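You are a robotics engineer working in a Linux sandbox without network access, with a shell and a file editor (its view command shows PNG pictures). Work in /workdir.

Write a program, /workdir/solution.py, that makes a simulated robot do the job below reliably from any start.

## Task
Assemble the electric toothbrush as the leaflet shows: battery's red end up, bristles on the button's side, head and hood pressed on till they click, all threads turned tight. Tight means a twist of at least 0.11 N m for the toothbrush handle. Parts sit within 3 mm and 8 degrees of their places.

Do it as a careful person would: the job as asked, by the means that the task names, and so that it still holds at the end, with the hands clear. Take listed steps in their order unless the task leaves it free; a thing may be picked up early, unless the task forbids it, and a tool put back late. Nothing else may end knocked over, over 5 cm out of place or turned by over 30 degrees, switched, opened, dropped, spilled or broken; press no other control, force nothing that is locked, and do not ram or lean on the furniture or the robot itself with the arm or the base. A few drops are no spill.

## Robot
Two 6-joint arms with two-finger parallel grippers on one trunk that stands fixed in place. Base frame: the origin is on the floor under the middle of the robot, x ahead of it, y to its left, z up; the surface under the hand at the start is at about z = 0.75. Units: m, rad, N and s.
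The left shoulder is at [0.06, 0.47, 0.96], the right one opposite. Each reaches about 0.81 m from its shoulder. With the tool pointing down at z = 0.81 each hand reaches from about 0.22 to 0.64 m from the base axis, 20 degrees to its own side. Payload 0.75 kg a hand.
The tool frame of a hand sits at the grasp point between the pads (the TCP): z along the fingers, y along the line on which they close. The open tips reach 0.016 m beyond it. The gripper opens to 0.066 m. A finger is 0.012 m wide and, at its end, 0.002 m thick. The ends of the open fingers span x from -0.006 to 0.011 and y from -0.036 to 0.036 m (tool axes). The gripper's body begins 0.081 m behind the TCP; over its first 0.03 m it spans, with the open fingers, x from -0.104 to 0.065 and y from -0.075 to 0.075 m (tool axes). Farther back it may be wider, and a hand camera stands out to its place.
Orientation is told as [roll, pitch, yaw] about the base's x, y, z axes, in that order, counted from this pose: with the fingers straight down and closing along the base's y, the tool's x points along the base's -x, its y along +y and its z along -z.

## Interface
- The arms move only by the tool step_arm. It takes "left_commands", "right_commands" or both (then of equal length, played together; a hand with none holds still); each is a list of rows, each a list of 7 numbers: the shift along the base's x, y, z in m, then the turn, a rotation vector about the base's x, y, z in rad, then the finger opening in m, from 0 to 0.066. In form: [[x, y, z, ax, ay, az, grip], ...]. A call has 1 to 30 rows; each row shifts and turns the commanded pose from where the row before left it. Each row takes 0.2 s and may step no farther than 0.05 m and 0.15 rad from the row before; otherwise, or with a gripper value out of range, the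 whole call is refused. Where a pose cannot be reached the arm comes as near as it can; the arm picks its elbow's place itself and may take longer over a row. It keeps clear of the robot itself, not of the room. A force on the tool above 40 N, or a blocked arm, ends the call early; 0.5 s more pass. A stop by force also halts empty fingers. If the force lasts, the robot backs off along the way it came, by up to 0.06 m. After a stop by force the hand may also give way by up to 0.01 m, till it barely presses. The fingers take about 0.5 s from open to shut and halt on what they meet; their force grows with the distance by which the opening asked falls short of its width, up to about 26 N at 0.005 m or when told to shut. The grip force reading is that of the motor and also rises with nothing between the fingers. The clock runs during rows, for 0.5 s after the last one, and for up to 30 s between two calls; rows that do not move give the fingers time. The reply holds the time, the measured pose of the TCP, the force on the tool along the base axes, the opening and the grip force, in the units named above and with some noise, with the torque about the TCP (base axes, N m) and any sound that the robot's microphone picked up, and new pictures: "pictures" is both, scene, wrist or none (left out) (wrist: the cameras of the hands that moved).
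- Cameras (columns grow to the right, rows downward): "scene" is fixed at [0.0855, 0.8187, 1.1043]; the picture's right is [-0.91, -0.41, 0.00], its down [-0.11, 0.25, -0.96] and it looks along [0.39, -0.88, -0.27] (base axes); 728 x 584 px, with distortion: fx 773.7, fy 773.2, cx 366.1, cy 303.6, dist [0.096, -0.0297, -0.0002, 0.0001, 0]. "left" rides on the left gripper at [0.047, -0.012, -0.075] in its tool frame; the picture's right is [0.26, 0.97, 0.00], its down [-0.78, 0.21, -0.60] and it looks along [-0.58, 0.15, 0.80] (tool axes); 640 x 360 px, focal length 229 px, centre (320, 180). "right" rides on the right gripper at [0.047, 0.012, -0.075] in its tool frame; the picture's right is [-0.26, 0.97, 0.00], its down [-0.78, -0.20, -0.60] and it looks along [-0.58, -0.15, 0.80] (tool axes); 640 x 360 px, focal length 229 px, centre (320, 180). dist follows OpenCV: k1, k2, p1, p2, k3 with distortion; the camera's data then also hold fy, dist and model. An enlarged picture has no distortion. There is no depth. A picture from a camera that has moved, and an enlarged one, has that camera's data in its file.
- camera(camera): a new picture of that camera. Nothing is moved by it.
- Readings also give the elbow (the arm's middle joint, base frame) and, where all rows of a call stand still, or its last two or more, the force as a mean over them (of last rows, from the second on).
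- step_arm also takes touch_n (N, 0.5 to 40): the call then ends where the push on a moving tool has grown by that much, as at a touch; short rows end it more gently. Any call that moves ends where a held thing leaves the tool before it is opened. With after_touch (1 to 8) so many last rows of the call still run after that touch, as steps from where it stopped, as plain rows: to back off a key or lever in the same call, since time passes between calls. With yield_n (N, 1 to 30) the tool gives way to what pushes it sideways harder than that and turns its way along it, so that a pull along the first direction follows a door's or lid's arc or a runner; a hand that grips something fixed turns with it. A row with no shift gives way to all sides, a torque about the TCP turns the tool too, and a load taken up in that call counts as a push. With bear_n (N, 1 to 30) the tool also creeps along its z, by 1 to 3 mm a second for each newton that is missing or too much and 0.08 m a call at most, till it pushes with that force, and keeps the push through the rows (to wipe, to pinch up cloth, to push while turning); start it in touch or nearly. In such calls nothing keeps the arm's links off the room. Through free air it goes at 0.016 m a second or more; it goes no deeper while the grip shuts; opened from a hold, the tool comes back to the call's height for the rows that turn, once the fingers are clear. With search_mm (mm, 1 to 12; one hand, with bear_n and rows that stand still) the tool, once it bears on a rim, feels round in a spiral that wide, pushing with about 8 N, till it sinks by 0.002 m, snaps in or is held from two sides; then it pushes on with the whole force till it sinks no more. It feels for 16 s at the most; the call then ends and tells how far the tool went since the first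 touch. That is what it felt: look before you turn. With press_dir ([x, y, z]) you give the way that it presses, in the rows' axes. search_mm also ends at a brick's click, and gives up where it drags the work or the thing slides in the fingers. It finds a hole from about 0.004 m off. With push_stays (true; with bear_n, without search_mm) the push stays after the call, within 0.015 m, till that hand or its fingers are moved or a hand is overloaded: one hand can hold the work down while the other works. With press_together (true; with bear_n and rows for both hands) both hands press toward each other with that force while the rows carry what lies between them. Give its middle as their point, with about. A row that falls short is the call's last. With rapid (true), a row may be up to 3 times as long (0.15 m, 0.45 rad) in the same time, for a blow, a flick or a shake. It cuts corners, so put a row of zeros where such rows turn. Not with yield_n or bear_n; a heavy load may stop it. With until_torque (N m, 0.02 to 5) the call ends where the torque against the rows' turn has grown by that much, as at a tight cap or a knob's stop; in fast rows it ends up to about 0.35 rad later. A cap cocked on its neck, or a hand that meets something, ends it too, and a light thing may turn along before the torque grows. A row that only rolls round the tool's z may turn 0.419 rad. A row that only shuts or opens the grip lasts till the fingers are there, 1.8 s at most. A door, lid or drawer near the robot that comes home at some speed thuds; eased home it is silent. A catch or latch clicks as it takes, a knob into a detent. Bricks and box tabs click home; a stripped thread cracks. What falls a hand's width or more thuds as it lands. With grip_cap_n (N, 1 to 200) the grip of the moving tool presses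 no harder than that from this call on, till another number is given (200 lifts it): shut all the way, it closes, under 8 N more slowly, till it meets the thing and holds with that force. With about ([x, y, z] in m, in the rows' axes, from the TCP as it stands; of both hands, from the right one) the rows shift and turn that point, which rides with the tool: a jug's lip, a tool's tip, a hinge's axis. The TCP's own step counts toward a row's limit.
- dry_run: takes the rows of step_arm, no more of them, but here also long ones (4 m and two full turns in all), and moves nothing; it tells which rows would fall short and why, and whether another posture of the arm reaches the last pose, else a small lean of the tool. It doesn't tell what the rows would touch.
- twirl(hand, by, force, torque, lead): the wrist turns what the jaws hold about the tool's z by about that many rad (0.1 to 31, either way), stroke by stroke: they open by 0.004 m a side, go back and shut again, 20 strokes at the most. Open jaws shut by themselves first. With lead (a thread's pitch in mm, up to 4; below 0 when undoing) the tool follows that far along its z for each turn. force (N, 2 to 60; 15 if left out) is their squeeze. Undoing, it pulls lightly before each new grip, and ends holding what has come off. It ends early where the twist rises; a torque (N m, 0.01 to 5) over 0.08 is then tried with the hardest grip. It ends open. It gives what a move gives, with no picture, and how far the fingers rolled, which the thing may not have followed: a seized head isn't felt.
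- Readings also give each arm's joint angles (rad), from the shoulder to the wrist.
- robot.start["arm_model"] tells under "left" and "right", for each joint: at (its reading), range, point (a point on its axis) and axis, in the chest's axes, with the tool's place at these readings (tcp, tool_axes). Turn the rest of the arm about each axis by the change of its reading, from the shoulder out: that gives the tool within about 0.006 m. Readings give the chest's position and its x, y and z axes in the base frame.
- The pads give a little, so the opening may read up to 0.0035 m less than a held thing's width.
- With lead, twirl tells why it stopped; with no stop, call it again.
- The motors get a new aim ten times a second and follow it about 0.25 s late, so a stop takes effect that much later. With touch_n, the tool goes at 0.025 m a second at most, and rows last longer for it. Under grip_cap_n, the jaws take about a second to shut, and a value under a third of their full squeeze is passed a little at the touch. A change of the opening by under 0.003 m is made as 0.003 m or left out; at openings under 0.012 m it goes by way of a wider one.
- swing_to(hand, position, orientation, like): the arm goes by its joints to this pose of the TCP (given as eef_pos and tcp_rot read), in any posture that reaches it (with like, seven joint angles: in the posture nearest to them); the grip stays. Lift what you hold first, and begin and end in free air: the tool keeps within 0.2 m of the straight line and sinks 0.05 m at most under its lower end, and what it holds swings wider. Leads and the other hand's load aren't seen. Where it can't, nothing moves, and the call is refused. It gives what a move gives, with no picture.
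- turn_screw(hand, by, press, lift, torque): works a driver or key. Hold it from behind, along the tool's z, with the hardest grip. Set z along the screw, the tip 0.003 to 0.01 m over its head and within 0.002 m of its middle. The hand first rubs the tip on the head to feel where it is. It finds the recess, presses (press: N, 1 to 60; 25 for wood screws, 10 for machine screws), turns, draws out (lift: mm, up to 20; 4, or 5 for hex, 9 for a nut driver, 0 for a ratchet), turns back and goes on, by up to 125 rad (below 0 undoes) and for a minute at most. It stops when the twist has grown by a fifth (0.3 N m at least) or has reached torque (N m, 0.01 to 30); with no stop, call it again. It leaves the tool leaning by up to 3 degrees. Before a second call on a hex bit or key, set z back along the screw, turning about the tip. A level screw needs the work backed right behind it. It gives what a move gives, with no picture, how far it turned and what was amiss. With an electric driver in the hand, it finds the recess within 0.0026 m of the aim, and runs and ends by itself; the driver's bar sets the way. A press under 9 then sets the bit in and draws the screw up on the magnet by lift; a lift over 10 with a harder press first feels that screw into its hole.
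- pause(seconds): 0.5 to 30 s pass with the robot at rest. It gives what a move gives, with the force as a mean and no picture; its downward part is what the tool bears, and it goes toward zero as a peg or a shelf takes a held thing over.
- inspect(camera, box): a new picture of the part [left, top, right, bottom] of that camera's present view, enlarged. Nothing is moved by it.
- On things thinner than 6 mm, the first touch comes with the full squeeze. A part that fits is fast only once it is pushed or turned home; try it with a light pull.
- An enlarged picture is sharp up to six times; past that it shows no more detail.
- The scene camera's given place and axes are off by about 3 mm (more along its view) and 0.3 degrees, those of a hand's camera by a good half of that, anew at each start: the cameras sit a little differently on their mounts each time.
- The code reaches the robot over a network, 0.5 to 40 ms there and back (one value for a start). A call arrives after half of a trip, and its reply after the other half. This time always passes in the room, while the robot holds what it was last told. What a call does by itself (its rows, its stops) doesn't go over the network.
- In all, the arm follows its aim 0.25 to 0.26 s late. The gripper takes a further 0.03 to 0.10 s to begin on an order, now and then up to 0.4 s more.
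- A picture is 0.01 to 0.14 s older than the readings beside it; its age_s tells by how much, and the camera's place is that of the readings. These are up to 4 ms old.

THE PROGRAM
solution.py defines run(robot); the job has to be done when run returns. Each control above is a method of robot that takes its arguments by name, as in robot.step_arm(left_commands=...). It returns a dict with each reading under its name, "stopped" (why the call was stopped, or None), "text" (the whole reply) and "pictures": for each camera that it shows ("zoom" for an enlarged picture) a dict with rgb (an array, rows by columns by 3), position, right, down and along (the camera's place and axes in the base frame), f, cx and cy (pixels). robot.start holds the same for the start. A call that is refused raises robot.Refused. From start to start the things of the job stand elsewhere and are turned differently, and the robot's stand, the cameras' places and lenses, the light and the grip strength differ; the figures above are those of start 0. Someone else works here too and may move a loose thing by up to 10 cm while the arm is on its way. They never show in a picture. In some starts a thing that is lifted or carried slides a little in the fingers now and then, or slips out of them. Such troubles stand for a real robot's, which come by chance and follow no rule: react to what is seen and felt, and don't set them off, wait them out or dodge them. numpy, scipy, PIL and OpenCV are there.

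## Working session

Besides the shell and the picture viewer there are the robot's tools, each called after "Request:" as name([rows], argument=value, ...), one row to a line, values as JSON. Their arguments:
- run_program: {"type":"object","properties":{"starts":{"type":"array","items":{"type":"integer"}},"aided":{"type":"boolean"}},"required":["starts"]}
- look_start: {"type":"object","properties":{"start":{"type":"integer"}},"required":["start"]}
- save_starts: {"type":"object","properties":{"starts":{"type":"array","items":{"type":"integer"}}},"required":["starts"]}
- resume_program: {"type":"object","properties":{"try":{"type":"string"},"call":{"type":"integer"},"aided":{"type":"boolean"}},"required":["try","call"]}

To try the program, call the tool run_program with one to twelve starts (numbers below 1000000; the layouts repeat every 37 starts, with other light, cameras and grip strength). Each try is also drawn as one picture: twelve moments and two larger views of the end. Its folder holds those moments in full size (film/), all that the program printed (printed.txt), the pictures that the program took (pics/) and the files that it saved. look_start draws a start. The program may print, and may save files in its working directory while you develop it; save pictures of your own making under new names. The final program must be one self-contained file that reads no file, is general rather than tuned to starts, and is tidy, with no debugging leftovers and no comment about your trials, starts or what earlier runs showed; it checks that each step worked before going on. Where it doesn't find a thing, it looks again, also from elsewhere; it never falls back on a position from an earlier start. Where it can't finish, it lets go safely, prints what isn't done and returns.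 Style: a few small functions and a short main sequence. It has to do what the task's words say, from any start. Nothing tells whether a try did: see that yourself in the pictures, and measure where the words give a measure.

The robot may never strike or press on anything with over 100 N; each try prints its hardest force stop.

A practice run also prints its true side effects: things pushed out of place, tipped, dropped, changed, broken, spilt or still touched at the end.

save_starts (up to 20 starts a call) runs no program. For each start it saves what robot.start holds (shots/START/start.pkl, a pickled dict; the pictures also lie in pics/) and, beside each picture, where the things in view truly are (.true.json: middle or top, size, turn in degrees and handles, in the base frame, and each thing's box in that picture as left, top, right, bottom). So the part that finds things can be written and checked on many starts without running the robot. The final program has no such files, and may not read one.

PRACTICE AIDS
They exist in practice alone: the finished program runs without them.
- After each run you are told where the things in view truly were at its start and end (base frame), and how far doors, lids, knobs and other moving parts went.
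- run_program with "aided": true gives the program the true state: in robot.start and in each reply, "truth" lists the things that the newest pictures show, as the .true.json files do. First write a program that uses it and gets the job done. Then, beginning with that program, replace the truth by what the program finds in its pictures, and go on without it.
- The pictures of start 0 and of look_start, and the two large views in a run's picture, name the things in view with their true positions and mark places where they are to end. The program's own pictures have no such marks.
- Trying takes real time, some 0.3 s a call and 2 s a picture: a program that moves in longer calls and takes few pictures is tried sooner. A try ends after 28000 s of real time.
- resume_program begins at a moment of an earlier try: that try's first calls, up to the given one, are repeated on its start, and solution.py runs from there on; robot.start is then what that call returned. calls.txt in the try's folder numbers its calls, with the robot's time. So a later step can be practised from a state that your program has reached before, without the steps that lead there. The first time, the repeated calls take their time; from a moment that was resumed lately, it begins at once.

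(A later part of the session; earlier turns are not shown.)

```bash
cd /workdir && ls -la . src dev && wc -l src/*.py dev/*.py && cat src/a_geom.py src/b_shapes.py
```

```text
.:
total 112
drwxr-xr-x 10 agent agent  4096 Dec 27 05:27 .
drwxr-xr-x 22 root  root   4096 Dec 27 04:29 ..
drwxr-xr-x  2 agent agent  4096 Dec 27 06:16 dev
drwxr-xr-x  3 agent agent  4096 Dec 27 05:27 old
drwxr-xr-x  2 agent agent  4096 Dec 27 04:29 pics
drwxr-xr-x 45 agent agent  4096 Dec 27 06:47 runs
drwxr-xr-x 39 agent agent  4096 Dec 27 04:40 shots
-rw-r--r--  1 agent agent 71179 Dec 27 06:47 solution.py
drwxr-xr-x  2 agent agent  4096 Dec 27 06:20 src
drwxr-xr-x  3 agent agent  4096 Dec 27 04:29 start0
drwxr-xr-x  2 agent agent  4096 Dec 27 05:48 tmp

dev:
total 104
drwxr-xr-x  2 agent agent 4096 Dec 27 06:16 .
drwxr-xr-x 10 agent agent 4096 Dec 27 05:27 ..
-rwxr-xr-x  1 agent agent  228 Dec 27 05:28 b.sh
-rw-r--r--  1 agent agent 5963 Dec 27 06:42 dbg.py
-rw-r--r--  1 agent agent 2587 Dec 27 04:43 e1.py
-rw-r--r--  1 agent agent  868 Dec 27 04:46 e2.py
-rw-r--r--  1 agent agent 2367 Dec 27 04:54 e3.py
-rw-r--r--  1 agent agent 3048 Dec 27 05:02 e4.py
-rw-r--r--  1 agent agent 1119 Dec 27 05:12 e5.py
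-rw-r--r--  1 agent agent  705 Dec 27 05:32 e6.py
-rw-r--r--  1 agent agent 1130 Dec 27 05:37 e7.py
-rw-r--r--  1 agent agent 1087 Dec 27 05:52 e8.py
-rw-r--r--  1 agent agent 1443 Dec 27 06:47 e9.py
-rw-r--r--  1 agent agent 2497 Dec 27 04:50 m2.py
-rw-r--r--  1 agent agent 2473 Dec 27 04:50 m3.py
-rw-r--r--  1 agent agent 1345 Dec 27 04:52 m4.py
-rw-r--r--  1 agent agent 1245 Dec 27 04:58 m5.py
-rw-r--r--  1 agent agent 6769 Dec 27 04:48 meas.py
-rwxr-xr-x  1 agent agent  235 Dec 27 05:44 p.sh
-rwxr-xr-x  1 agent agent  577 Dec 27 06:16 show.sh
-rw-r--r--  1 agent agent  493 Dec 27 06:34 t.py
-rw-r--r--  1 agent agent  590 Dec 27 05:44 t1.py
-rw-r--r--  1 agent agent  755 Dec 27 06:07 t2.py
-rwxr-xr-x  1 agent agent  144 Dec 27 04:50 x.sh

src:
total 84
drwxr-xr-x  2 agent agent  4096 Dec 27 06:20 .
drwxr-xr-x 10 agent agent  4096 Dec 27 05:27 ..
-rw-r--r--  1 agent agent  2583 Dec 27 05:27 a_geom.py
-rw-r--r--  1 agent agent  7289 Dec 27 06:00 b_shapes.py
-rw-r--r--  1 agent agent 10334 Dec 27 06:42 c_vision.py
-rw-r--r--  1 agent agent  2841 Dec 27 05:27 d_kin.py
-rw-r--r--  1 agent agent 10494 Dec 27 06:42 e_arm.py
-rw-r--r--  1 agent agent  9663 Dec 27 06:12 f_bench.py
-rw-r--r--  1 agent agent  6015 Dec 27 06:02 g_find.py
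-rw-r--r--  1 agent agent  3466 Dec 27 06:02 h_survey.py
-rw-r--r--  1 agent agent 11088 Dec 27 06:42 i_parts.py
   116 src/a_geom.py
   143 src/b_shapes.py
   203 src/c_vision.py
    53 src/d_kin.py
   207 src/e_arm.py
   199 src/f_bench.py
   121 src/g_find.py
    84 src/h_survey.py
   251 src/i_parts.py
    92 dev/dbg.py
    49 dev/e1.py
    15 dev/e2.py
    35 dev/e3.py
    44 dev/e4.py
    18 dev/e5.py
    12 dev/e6.py
    21 dev/e7.py
    17 dev/e8.py
    19 dev/e9.py
    31 dev/m2.py
    35 dev/m3.py
    18 dev/m4.py
    15 dev/m5.py
    93 dev/meas.py
     5 dev/t.py
    10 dev/t1.py
    12 dev/t2.py
  1918 total
import cv2
import numpy as np
from scipy.spatial.transform import Rotation

MM = 1e-3
DEG = np.pi / 180
X, Y, Z = np.eye(3)
DESK = 0.75
RNG = np.random.default_rng(0)


class Mishap(Exception):
    """Something went otherwise than planned."""


# ---------------------------------------------------------------- geometry

def norm(v):
    return np.linalg.norm(v, axis=-1)


def unit(v):
    v = np.asarray(v, float)
    return v / (norm(v)[..., None] + 1e-12)


def turn(rotvec):
    return Rotation.from_rotvec(rotvec).as_matrix()


def rotvec(R):
    return Rotation.from_matrix(R).as_rotvec()


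def across(v, axis):
    return v - (v * axis).sum(-1, keepdims=True) * axis


def wrap(a):
    return (a + np.pi) % (2 * np.pi) - np.pi


def heading(a):
    return np.stack([np.cos(a), np.sin(a), 0 * a], -1)


def bearing(v):
    return np.arctan2(v[..., 1], v[..., 0])


def angle(a, b):
    return np.arccos(np.clip((unit(a) * unit(b)).sum(-1), -1, 1))


def arc(a, b):
    """The shortest rotation that takes direction a to direction b."""
    return turn(unit(np.cross(a, b)) * angle(a, b))


def pose(p=(0, 0, 0), R=np.eye(3)):
    p, R = np.asarray(p, float), np.asarray(R, float)
    T = np.zeros(np.broadcast_shapes(p.shape[:-1], R.shape[:-2]) + (4, 4))
    T[..., :3, :3], T[..., :3, 3], T[..., 3, 3] = R, p, 1
    return T


def moved(T, shift):
    return pose(shift) @ T


def lift(height):
    return pose(Z * height * MM)


def spin(axis, angles):
    angles = np.asarray(angles, float)
    return turn(angles.reshape(-1, 1) * axis).reshape(angles.shape + (3, 3))


def spun(T, angles):
    """T turned round its own z."""
    return T @ pose(R=spin(Z, angles))


def along(p, axis):
    """Poses at p whose z is the given axis."""
    z = unit(axis)
    x = unit(np.cross(np.where(np.abs(z[..., 2:]) > 0.9, Y, Z), z))
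    return pose(p, np.stack([x, np.cross(z, x), z], -1))


def inv(T):
    return np.linalg.inv(T)


def place(T, points):
    return np.asarray(points) @ np.swapaxes(T[..., :3, :3], -1, -2) + (
        T[..., :3, 3] if np.ndim(points) == 1 else T[..., None, :3, 3])


def spot(T, height=0.0):
    """The point of a pose's z axis at that height."""
    return T[..., :3, 3] + height * T[..., :3, 2]


def nudge(T, step, about):
    """T shifted by step[:3] and turned by step[3:] about a point."""
    R = turn(step[..., 3:])
    return pose(about + step[..., :3] - R @ about, R) @ T


def offset(A, B, about):
    """The step for which nudge(B, step, about) is A."""
    D = A @ inv(B)
    return np.r_[place(D, about) - about, rotvec(D[:3, :3])]


# ----------------------------------------------- shapes (given in millimetres)
# Each gives its outline as seen from an eye, tells what it hides, and lists its
# solids: pose, half sizes, and the radius by which they are rounded about z.

class Lathe:
    """A turned solid round z, with its profile and visible rims as (height, radius)."""

    def __init__(self, profile, rims, gap, opaque=True):
        self.profile, self.rims, self.gap, self.opaque = np.array(profile) * MM, np.array(rims) * MM, gap * MM, opaque
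        self.walls = [(*a, *b) for a, b in zip(self.profile, self.profile[1:]) if b[0] - a[0] > 2.5 * MM]
        self.solids = [(pose(Z * (z0 + z1) / 2), Z * (z1 - z0 + MM) / 2, max(r0, r1))
                       for z0, r0, z1, r1 in self.walls]
        self.height, self.radius = self.profile.max(0)

    def outline(self, eye, coarse):
        rho, phi = norm(eye[:, :2]), bearing(eye)
        parts = []
        for z0, r0, z1, r1 in self.walls:
            k = (r0 + (r1 - r0) / (z1 - z0) * (eye[:, 2] - z0)) / (rho + 1e-9)
            t = midpoints((z1 - z0) / (self.gap * coarse) + 1)[:, None]
            for side in (1, -1):
                out = heading(phi + side * np.arccos(np.clip(k, -1, 1)))[:, None]
                run = out * (r1 - r0) + Z * (z1 - z0)
                parts.append((out * r0 + Z * z0 + t * run, unit(run) + 0 * t,
                              np.repeat(np.abs(k)[:, None] < 1, len(t), 1)))
        for z, r in self.rims:
            out = heading(phi[:, None] + 2 * np.pi * midpoints(max(8, 2 * np.pi * r / (self.gap * coarse))))
            parts.append((out * r + Z * z, np.cross(Z, out), np.ones(out.shape[:2], bool)))
        return joined(parts)

    def hides(self, points, eye):
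        d = eye[:, None] - points
        hidden = np.zeros(points.shape[:2], bool)
        if not self.opaque:
            return hidden
        for z, r in self.profile:
            t = (z - points[..., 2]) / (d[..., 2] + 1e-12)
            miss = np.hypot(points[..., 0] + t * d[..., 0], points[..., 1] + t * d[..., 1])
            hidden |= (t > 1e-5) & (t < 1) & (miss < r - 0.1 * MM)
        t = -(points[..., :2] * d[..., :2]).sum(-1) / ((d[..., :2] ** 2).sum(-1) + 1e-12)
        nearest = points + np.clip(t, 0, 1)[..., None] * d
        wall = np.interp(nearest[..., 2], *self.profile.T, left=0, right=0)
        return hidden | (t > 1e-4) & (norm(nearest[..., :2]) < 0.97 * wall)


class Lines:
    """Straight edges (from, to, the side from which they are seen) on an optional box."""

    def __init__(self, edges, gap, box=None):
        self.edges = [(np.array(a) * MM, np.array(b) * MM, np.array(n, float)) for a, b, n in edges]
        self.gap = gap * MM
        self.solids = [(pose(np.array(box[0]) * MM, spin(X, box[2])), np.array(box[1]) * MM, 0)] if box else []

    def outline(self, eye, coarse):
        parts = []
        for a, b, side in self.edges:
            points = a + midpoints(norm(b - a) / (self.gap * coarse) + 1)[:, None] * (b - a) + 0 * eye[:, None]
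            parts.append((points, 0 * points + unit(b - a), (eye[:, None] - points) @ side >= 0))
        return joined(parts)

    def hides(self, points, eye):
        return np.zeros(points.shape[:2], bool)


class Group:
    """Several shapes, each with its pose."""

    def __init__(self, members, height=0, radius=0):
        self.members, self.height, self.radius = members, height * MM, radius * MM
        self.solids = [(T @ P, half, r) for shape, T in members for P, half, r in shape.solids]

    def outline(self, eye, coarse):
        parts = []
        for shape, T in self.members:
            points, tangents, seen = shape.outline(place(inv(T), eye), coarse)
            parts.append((place(T, points), tangents @ T[:3, :3].T, seen))
        return joined(parts)

    def hides(self, points, eye):
        return np.any([shape.hides(place(inv(T), points), place(inv(T), eye)) for shape, T in self.members], 0)


def midpoints(count):
    return (np.arange(int(count)) + 0.5) / int(count)


def joined(parts):
    return [np.concatenate(a, 1) for a in zip(*parts)]


def board(a, b, pegs):
    corners = [(a, b), (-a, b), (-a, -b), (a, -b)]
    edges = []
    for p, q in zip(corners, corners[1:] + corners[:1]):
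        out = unit([p[0] + q[0], p[1] + q[1], 0])
        edges += [((*p, 7), (*q, 7), -out), ((*p, 0.5), (*q, 0.5), out)]
    plank = Lines(edges, 2.5, ((0, 0, 4), (a, b, 4), 0))
    return Group([(plank, pose())] + [(Lathe(profile, profile + rims, 2.5), pose(X * x * MM))
                                      for x, profile, rims in pegs], 8, a)


def leaflet():
    def on_face(x, up, behind=0):
        return np.array([x, -94.3, 2.7]) + spin(X, -30 * DEG) @ (0, behind, up)

    rows = [((-w, up), (w, up)) for w, up in ((210, 0), (200, 7), (200, 139), (200, 270.5), (210, 301.5))]
    columns = [((x, 7), (x, 270.5)) for x in (-200.5, -100.5, 0, 100.5, 200.5)]
    sides = [((x, 0), (x, 301.5)) for x in (-210, 210)]
    edges = [(on_face(*a), on_face(*b), (0, -0.87, 0.5)) for a, b in rows + columns + sides]
    return Group([(Lines(edges, 8, (on_face(0, 150, 50), (211, 50, 153), -30 * DEG)), pose())], 265, 210)


def brush_head():
    """The bristles point along -y."""
    stem = Lathe([(0, 6.65), (9.5, 6.35), (30.5, 3.3), (42.8, 2.6)], [(0, 6.65)], 0.8)
    edges = [((0, -3, z), (0, -8.5, z), (0, 0, 0)) for z in (46.5, 62)]
    for side in (1, -1):
        edges += [((4.7 * side, y, 48.5), (4.7 * side, y, 60.5), (side, y / 1.6, 0)) for y in (-1.6, 1.6)]
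        edges += [((x * side, -8.5, 49), (x * side, -8.5, 59.5), (0.5 * side, -1, 0)) for x in (1, 3.9)]
    return Group([(stem, pose()), (Lines(edges, 0.6, ((0, -3.4, 53.5), (4.8, 5.1, 10.5), 0)), pose())], 64, 6.65)


SHAPES = {
    "leaflet": leaflet(),
    "battery board": board(70, 40, [(35, [(8, 7.2), (31, 7.2), (34, 4.2)], []),
                                    (-35, [(8, 10.1), (19.5, 10.1)], [(19.5, 7.6)])]),
    "head board": board(95, 40, [(60, [(8, 9.6), (20, 9.6), (24, 5.6)], []), (-60, [(8, 7), (16, 7)], [])]),
    "foot": Lathe([(0.7, 17.45), (24, 13.85), (24, 10.45), (35.1, 10.45), (36, 9.6)],
                  [(0.7, 17.45), (24, 13.85), (24, 10.45), (36, 9.6), (36, 8.3)], 1.2),
    "battery": Lathe([(0.5, 7.1), (48, 7.1), (48.5, 6.5), (48.5, 2.75), (50, 2.75)],
                     [(0.5, 7.1), (37, 7.1), (48, 7.1), (50, 2.75)], 1),
    "handle": Lathe([(0, 13.85), (25, 13.9), (50, 13.55), (75, 12.05), (75, 9.85), (82, 9.85), (83, 8.9),
                     (83, 5), (89, 5), (90, 4), (90, 1.55), (107.5, 1.55)],
                    [(0, 13.85), (75, 12.05), (75, 9.85), (82, 9.85), (83, 5), (89, 5)], 1.4),
    "ring": Lathe([(0, 8.25), (7.8, 8.25)], [(0, 8.25), (7.8, 8.25), (7.8, 6.1)], 0.7),
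    "head": brush_head(),
    "hood": Lathe([(0, 12), (82.4, 12), (84, 10.5)], [(0, 12), (82.4, 12), (84, 10.5)], 1.4),
}
OPEN_FINGERS = Lines([((a[0], side * a[1], a[2]), (b[0], side * b[1], b[2]), (0, 0, 0))
                      for side in (1, -1) for a, b in (((8.84, 32.44, 14.58), (-0.6, 32.44, 14.5)),
                                                       ((-0.6, 32.44, 14.5), (-14.85, 36.32, -25.5)),
                                                       ((8.84, 34.86, 14.58), (12.61, 42.28, -3.42)))], 0.7)
```

```bash
cd /workdir && cat src/c_vision.py src/d_kin.py
```

```text
# ------------------------------------------------------------------- vision

class Guess:
    """A pose that is known to within a spread: three shifts (mm), three turns (degrees) about a point."""

    def __init__(self, T, about, spread, shape=None, axes=np.eye(3)):
        self.shape = shape
        self.expect(T, about, spread, axes)

    def expect(self, T, about, spread, axes=np.eye(3)):
        self.T = self.expected = T
        self.about = np.array(about)
        self.root = np.kron(np.eye(2), axes) * spread * np.repeat([MM, DEG], 3)

    def draw(self, count):
        return nudge(self.T, RNG.normal(size=(count, 6)) @ self.root.T * np.linspace(0, 1.6, count)[:, None] ** 0.3,
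                     self.about)


class View(Guess):
    """One picture with its camera, and the edges that it shows."""

    def __init__(self, picture):
        self.rgb, self.f = picture["rgb"], picture["f"]
        self.centre = np.array([picture["cx"], picture["cy"]]) - 0.5
        if "dist" in picture:
            K = np.array([[self.f, 0, self.centre[0]], [0, self.f, self.centre[1]], [0, 0, 1]])
            self.rgb = cv2.undistort(self.rgb, K, np.array(picture["dist"], float))
        u, _, v = np.linalg.svd(np.array([picture[k] for k in ("right", "down", "along")]).T)
        super().__init__(pose(picture["position"], u @ v), picture["position"], (3, 3, 3, 0.3, 0.3, 0.3))
        self.size = np.array(self.rgb.shape[1::-1])
        self.free = np.ones(self.rgb.shape[:2], np.uint8)
        light = self.rgb.astype(np.float32)
        light = np.sqrt(light / max(np.percentile(light, 90), 30) + 0.03)
        r, g, b = np.moveaxis(light, 2, 0)
        self.tone = cv2.GaussianBlur(np.dstack([(r + g + b) / 3, 1.3 * (r - g), g - b]), (0, 0), 0.8)
        slope = np.abs(np.diff(cv2.blur(self.tone, (1, 5)), axis=1))
        self.grain = max(float(np.median(norm(slope))) * 2.5, 0.002)
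        self.maps = {}

    def depth(self, points):
        return (points - self.T[:3, 3]) @ self.T[:3, 2]

    def project(self, points):
        q = (points - self.T[:3, 3]) @ self.T[:3, :3]
        return self.f * q[..., :2] / np.maximum(q[..., 2:], 1e-3) + self.centre

    def ray(self, uv):
        q = (np.asarray(uv, float) - self.centre) / self.f
        return np.concatenate([q, np.ones(q.shape[:-1] + (1,))], -1) @ self.T[:3, :3].T

    def pixels(self, uv):
        """Column, row and whether the picture shows that place."""
        u, v = np.moveaxis(np.clip(np.rint(uv), 0, self.size - 1).astype(int), -1, 0)
        return u, v, (np.minimum(u, v) > 3) & (u < self.size[0] - 4) & (v < self.size[1] - 4) & (self.free[v, u] > 0)

    def cover(self, points):
        """Disregard what the hull of these points covers."""
        if self.depth(points).min() > 3 * MM:
            hull = cv2.convexHull(self.project(points).astype(np.int32))
            cv2.fillConvexPoly(self.free, hull, 0)
            cv2.polylines(self.free, [hull], True, 0, 7)

    def edge_maps(self, slack):
        """For 12 directions, how clear an edge lies within slack pixels."""
        if slack not in self.maps:
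            tone = cv2.GaussianBlur(self.tone, (0, 0), 0.8)
            gx, gy = cv2.Sobel(tone, -1, 1, 0, scale=1 / 8), cv2.Sobel(tone, -1, 0, 1, scale=1 / 8)
            xx, xy, yy = (gx * gx).sum(2), (gx * gy).sum(2), (gy * gy).sum(2)
            maps = []
            for c, s, _ in heading(np.arange(12) * np.pi / 12).astype(np.float32):
                square = np.maximum(xx * c * c + 2 * xy * c * s + yy * s * s, 0)
                crosswise, lengthwise = np.sqrt(square), np.sqrt(np.maximum(xx + yy - square, 0))
                m = np.maximum(crosswise - 1.5 * lengthwise - 0.3 * self.grain, 0) / (crosswise + self.grain)
                m = cv2.dilate(cv2.blur(m * self.free, (3, 3)), np.ones((slack + 1 | 1,) * 2, np.uint8))
                maps.append(cv2.GaussianBlur(m, (0, 0), slack / 2.5))
            self.maps[slack] = np.array(maps, np.float16)
        return self.maps[slack]

    def nearest_edges(self, uv, normal, reach):
        """Distance along each normal to the likeliest edge, and how clear that is."""
        s = np.arange(-np.ceil(reach) - 1, np.ceil(reach) + 1.1, 0.5)
        profile = 0
        for side in (-3, -1.5, 0, 1.5, 3):
            at = uv[:, None] + normal[:, None] * s[:, None] + (side * normal[:, ::-1] * (1, -1))[:, None]
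            profile = profile + cv2.remap(self.tone, at.astype(np.float32), None, cv2.INTER_CUBIC,
                                          borderMode=cv2.BORDER_REPLICATE) / 5
        slope, s = norm(profile[:, 2:] - profile[:, :-2]), s[2:-2]
        before, here, after = slope[:, :-2], slope[:, 1:-1], slope[:, 2:]
        clear = np.maximum(here - 0.6 * self.grain, 0) / (here + self.grain)
        clear *= (here >= before) & (here > after)
        k = np.arange(len(uv)), (clear * np.exp(-1.5 * (s / reach) ** 2)).argmax(1)
        fine = 0.25 * (before[k] - after[k]) / np.minimum(before[k] - 2 * here[k] + after[k], -1e-9)
        return s[k[1]] + np.clip(fine, -0.5, 0.5), clear[k]


def trace(view, shape, poses, coarse=1, alike=False):
    """The outline at each pose: points, pixels, their normals, and which of them the view shows."""
    eye = place(inv(poses[:1] if alike else poses), view.T[:3, 3])
    points, tangents, seen = shape.outline(eye, coarse)
    if len(eye) == 1:
        seen = seen & ~shape.hides(points, eye)
    points, tangents = place(poses, points), tangents @ np.swapaxes(poses[:, :3, :3], 1, 2)
    uv = view.project(points)
    normal = unit(view.project(points + 1e-4 * tangents) - uv)[..., ::-1] * (1, -1)
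    return points, uv, normal, seen & view.pixels(uv)[2]


def rate(views, shape, poses, slack, alike=False):
    """A rough edge score for many poses at once."""
    scores = []
    for batch in np.array_split(poses, len(poses) // 1000 + 1):
        total = count = 0
        for view in views:
            _, uv, normal, seen = trace(view, shape, batch, 4, alike)
            u, v, _ = view.pixels(uv)
            direction = np.rint(bearing(normal) * 12 / np.pi).astype(int) % 12
            total = total + (view.edge_maps(slack)[direction, v, u] * seen).sum(1, float)
            count = count + seen.sum(1)
        scores.append(total / (count + 8))
    return np.concatenate(scores)


def edge_terms(view, body, others, reach):
    """Normal equations for a step that lays the body's outline on the edges, and its support."""
    points, uv, normal, seen = (a[0] for a in trace(view, body.shape, body.T[None]))
    for other in others:
        seen &= ~other.shape.hides(place(inv(other.T), points[None]), place(inv(other.T), view.T[None, :3, 3]))[0]
    if seen.sum() < 5:
        return np.zeros((6, 6)), np.zeros(6), (0, 0)
    points, uv, normal = points[seen], uv[seen], normal[seen]
    miss, clear = view.nearest_edges(uv, normal, reach)
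    weight = clear * np.clip(1 - (miss / reach) ** 2, 0, 1) ** 2
    push = np.c_[normal * view.f, -((uv - view.centre) * normal).sum(1)] @ view.T[:3, :3].T
    push /= view.depth(points)[:, None]
    J = np.c_[push, np.cross(points - body.about, push)]
    A = J.T * weight / reach ** 2
    return A @ J, A @ miss, (weight.sum(), seen.sum())


def adjust(views, bodies, reaches=(4, 3, 2.5, 2, 2), cameras=True, seen_at=None):
    """Fit the bodies, and the cameras with them, to the edges. Gives each body's support from 0 to 1.
    With seen_at, the first round takes the edges at which each view alone shows each body."""
    guesses = list(bodies) + list(views) * cameras
    for reach in reaches:
        H, g = np.zeros((len(guesses), 6, len(guesses), 6)), np.zeros((len(guesses), 6))
        tally = np.zeros((len(bodies), len(views), 2))
        for i, guess in enumerate(guesses):
            H[i, :, i] = inv(guess.root @ guess.root.T)
            g[i] = H[i, :, i] @ offset(guess.expected, guess.T, guess.about)
        for i, body in enumerate(bodies):
            others = [b for b in bodies if b is not body and norm(b.about - body.about) < 0.15]
            for k, view in enumerate(views):
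                there = seen_at[i][k] if seen_at else body
                A, b, tally[i, k] = edge_terms(view, there, others, reach)
                b = b + A @ offset(there.T, body.T, body.about)
                lever = np.eye(6)
                lever[:3, 3:] = np.cross(np.eye(3), body.about - view.about).T
                links = [(i, np.eye(6)), (len(bodies) + k, -lever)][:1 + cameras]
                for m, P in links:
                    g[m] += P.T @ b
                    for n, Q in links:
                        H[m, :, n] += P.T @ A @ Q
        steps = np.linalg.solve(H.reshape(g.size, g.size), g.ravel()).reshape(-1, 6)
        for i, guess in enumerate(guesses):
            guess.T, guess.certainty = nudge(guess.T, steps[i], guess.about), H[i, :, i]
        seen_at = None
    return tally[..., 0].sum(1) / (tally[..., 1].sum(1) + 25)


def hunt(views, body, count=1500, tries=4, slack=6):
    """Fit one body from the best of many poses within its spread. Gives its support."""
    poses = body.draw(count)
    results = []
    for body.T in poses[np.argsort(-rate(views, body.shape, poses, slack, alike=True))[:tries]]:
        support, = adjust(views, [body], (1.5 * slack, slack, 4, 3, 2.5, 2, 2), cameras=False)
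        results.append((support, body.T))
    support, body.T = max(results, key=lambda result: result[0])
    return support


def register(view, shape, T, count=1500):
    """Move the camera so that it sees the shape at T. Gives the support."""
    body = Guess(T, view.about, 1, shape)
    body.root = view.root
    support = hunt([view], body, count)
    view.T = T @ inv(body.T) @ view.T
    return support


def match(views, bodies):
    """Hunt for each body in each view, then fit them all together. Gives the supports."""
    def seen(body, view):
        alone = Guess(body.T, body.about, 1, body.shape)
        carried = np.eye(6)
        carried[:3, 3:] = np.cross(np.eye(3), body.about - view.about).T
        both = np.hstack([body.root, carried @ view.root])
        alone.root = np.linalg.cholesky(both @ both.T)
        hunt([view], alone, 2000, 4, 7)
        return alone

    return adjust(views, bodies, (2.5, 6, 4, 3, 2.5, 2, 2), seen_at=[[seen(b, view) for view in views] for b in bodies])

# --------------------------------------------------------------- kinematics

TOOL_DOWN = np.diag([-1.0, 1.0, -1.0])
WRIST_TO_TOOL = np.array([[0.0, 0, 1], [0, 1, 0], [-1, 0, 0]])
UPPER_ARM, FOREARM, HAND = np.hypot(0.0595, 0.3), 0.3, 0.1997
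ELBOW_BEND = np.arctan2(0.0595, 0.3)
LOW = np.array([-3.05, -1.81, 0.035, -3.05, -1.83, -3.05])
HIGH = np.array([3.05, 1.22, 3.1, 3.05, 2.19, 3.05])


class Chain:
    """The joints of one arm; the left arm mirrors the right."""

    def __init__(self, shoulder, mirror):
        self.shoulder, self.mirror = np.array(shoulder), mirror

    def frames(self, q):
        """The joints' axes and points, and the tool's pose."""
        q = np.asarray(q, float)
        waist = spin(Z, self.mirror * q[..., 0])
        lean = q[..., 1] + ELBOW_BEND
        elbow = self.shoulder + UPPER_ARM * (waist @ spin(Y, lean))[..., 2]
        forearm = waist @ spin(Y, q[..., 1] + q[..., 2] - np.pi / 2)
        wrist = elbow + FOREARM * forearm[..., 0]
        rolled = forearm @ spin(X, self.mirror * q[..., 3])
        hand = rolled @ spin(Y, q[..., 4]) @ spin(X, self.mirror * q[..., 5])
        axes = [self.mirror * waist[..., 2], waist[..., 1], waist[..., 1],
                self.mirror * forearm[..., 0], rolled[..., 1], self.mirror * hand[..., 0]]
        points = [self.shoulder + 0 * elbow, self.shoulder + 0 * elbow, elbow, wrist, wrist, wrist]
        return np.stack(axes, -2), np.stack(points, -2), pose(wrist + HAND * hand[..., 0], hand @ WRIST_TO_TOOL)

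    def tool(self, q):
        return self.frames(q)[2]

    def jacobian(self, q):
        axes, points, T = self.frames(q)
        return np.swapaxes(np.concatenate([np.cross(axes, T[..., None, :3, 3] - points), axes], -1), -1, -2)

    def solve(self, T, bend, stretch=False):
        """Joint angles for tool poses, with the wrist bent to that sign; NaN where out of reach, unless stretched."""
        d = spot(T, -HAND) - self.shoulder
        waist, far = bearing(d), np.clip(norm(d), 0.1, UPPER_ARM + FOREARM - MM)
        rise = np.arccos((UPPER_ARM ** 2 + far ** 2 - FOREARM ** 2) / (2 * UPPER_ARM * far))
        inner = np.arccos((UPPER_ARM ** 2 + FOREARM ** 2 - far ** 2) / (2 * UPPER_ARM * FOREARM))
        shoulder, elbow = angle(d, Z) - rise - ELBOW_BEND, np.pi - inner + ELBOW_BEND
        forearm = spin(Z, waist) @ spin(Y, shoulder + elbow - np.pi / 2)
        M = np.swapaxes(forearm, -1, -2) @ T[..., :3, :3] @ WRIST_TO_TOOL.T
        pitch = bend * np.arccos(np.clip(M[..., 0, 0], -1, 1))
        roll = np.arctan2(bend * M[..., 1, 0], -bend * M[..., 2, 0])
        twist = np.arctan2(bend * M[..., 0, 1], bend * M[..., 0, 2])
        q = np.stack([self.mirror * waist, shoulder, elbow, self.mirror * roll, pitch, self.mirror * twist], -1)
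        return np.where((stretch | (far == norm(d)))[..., None], q, np.nan)
```

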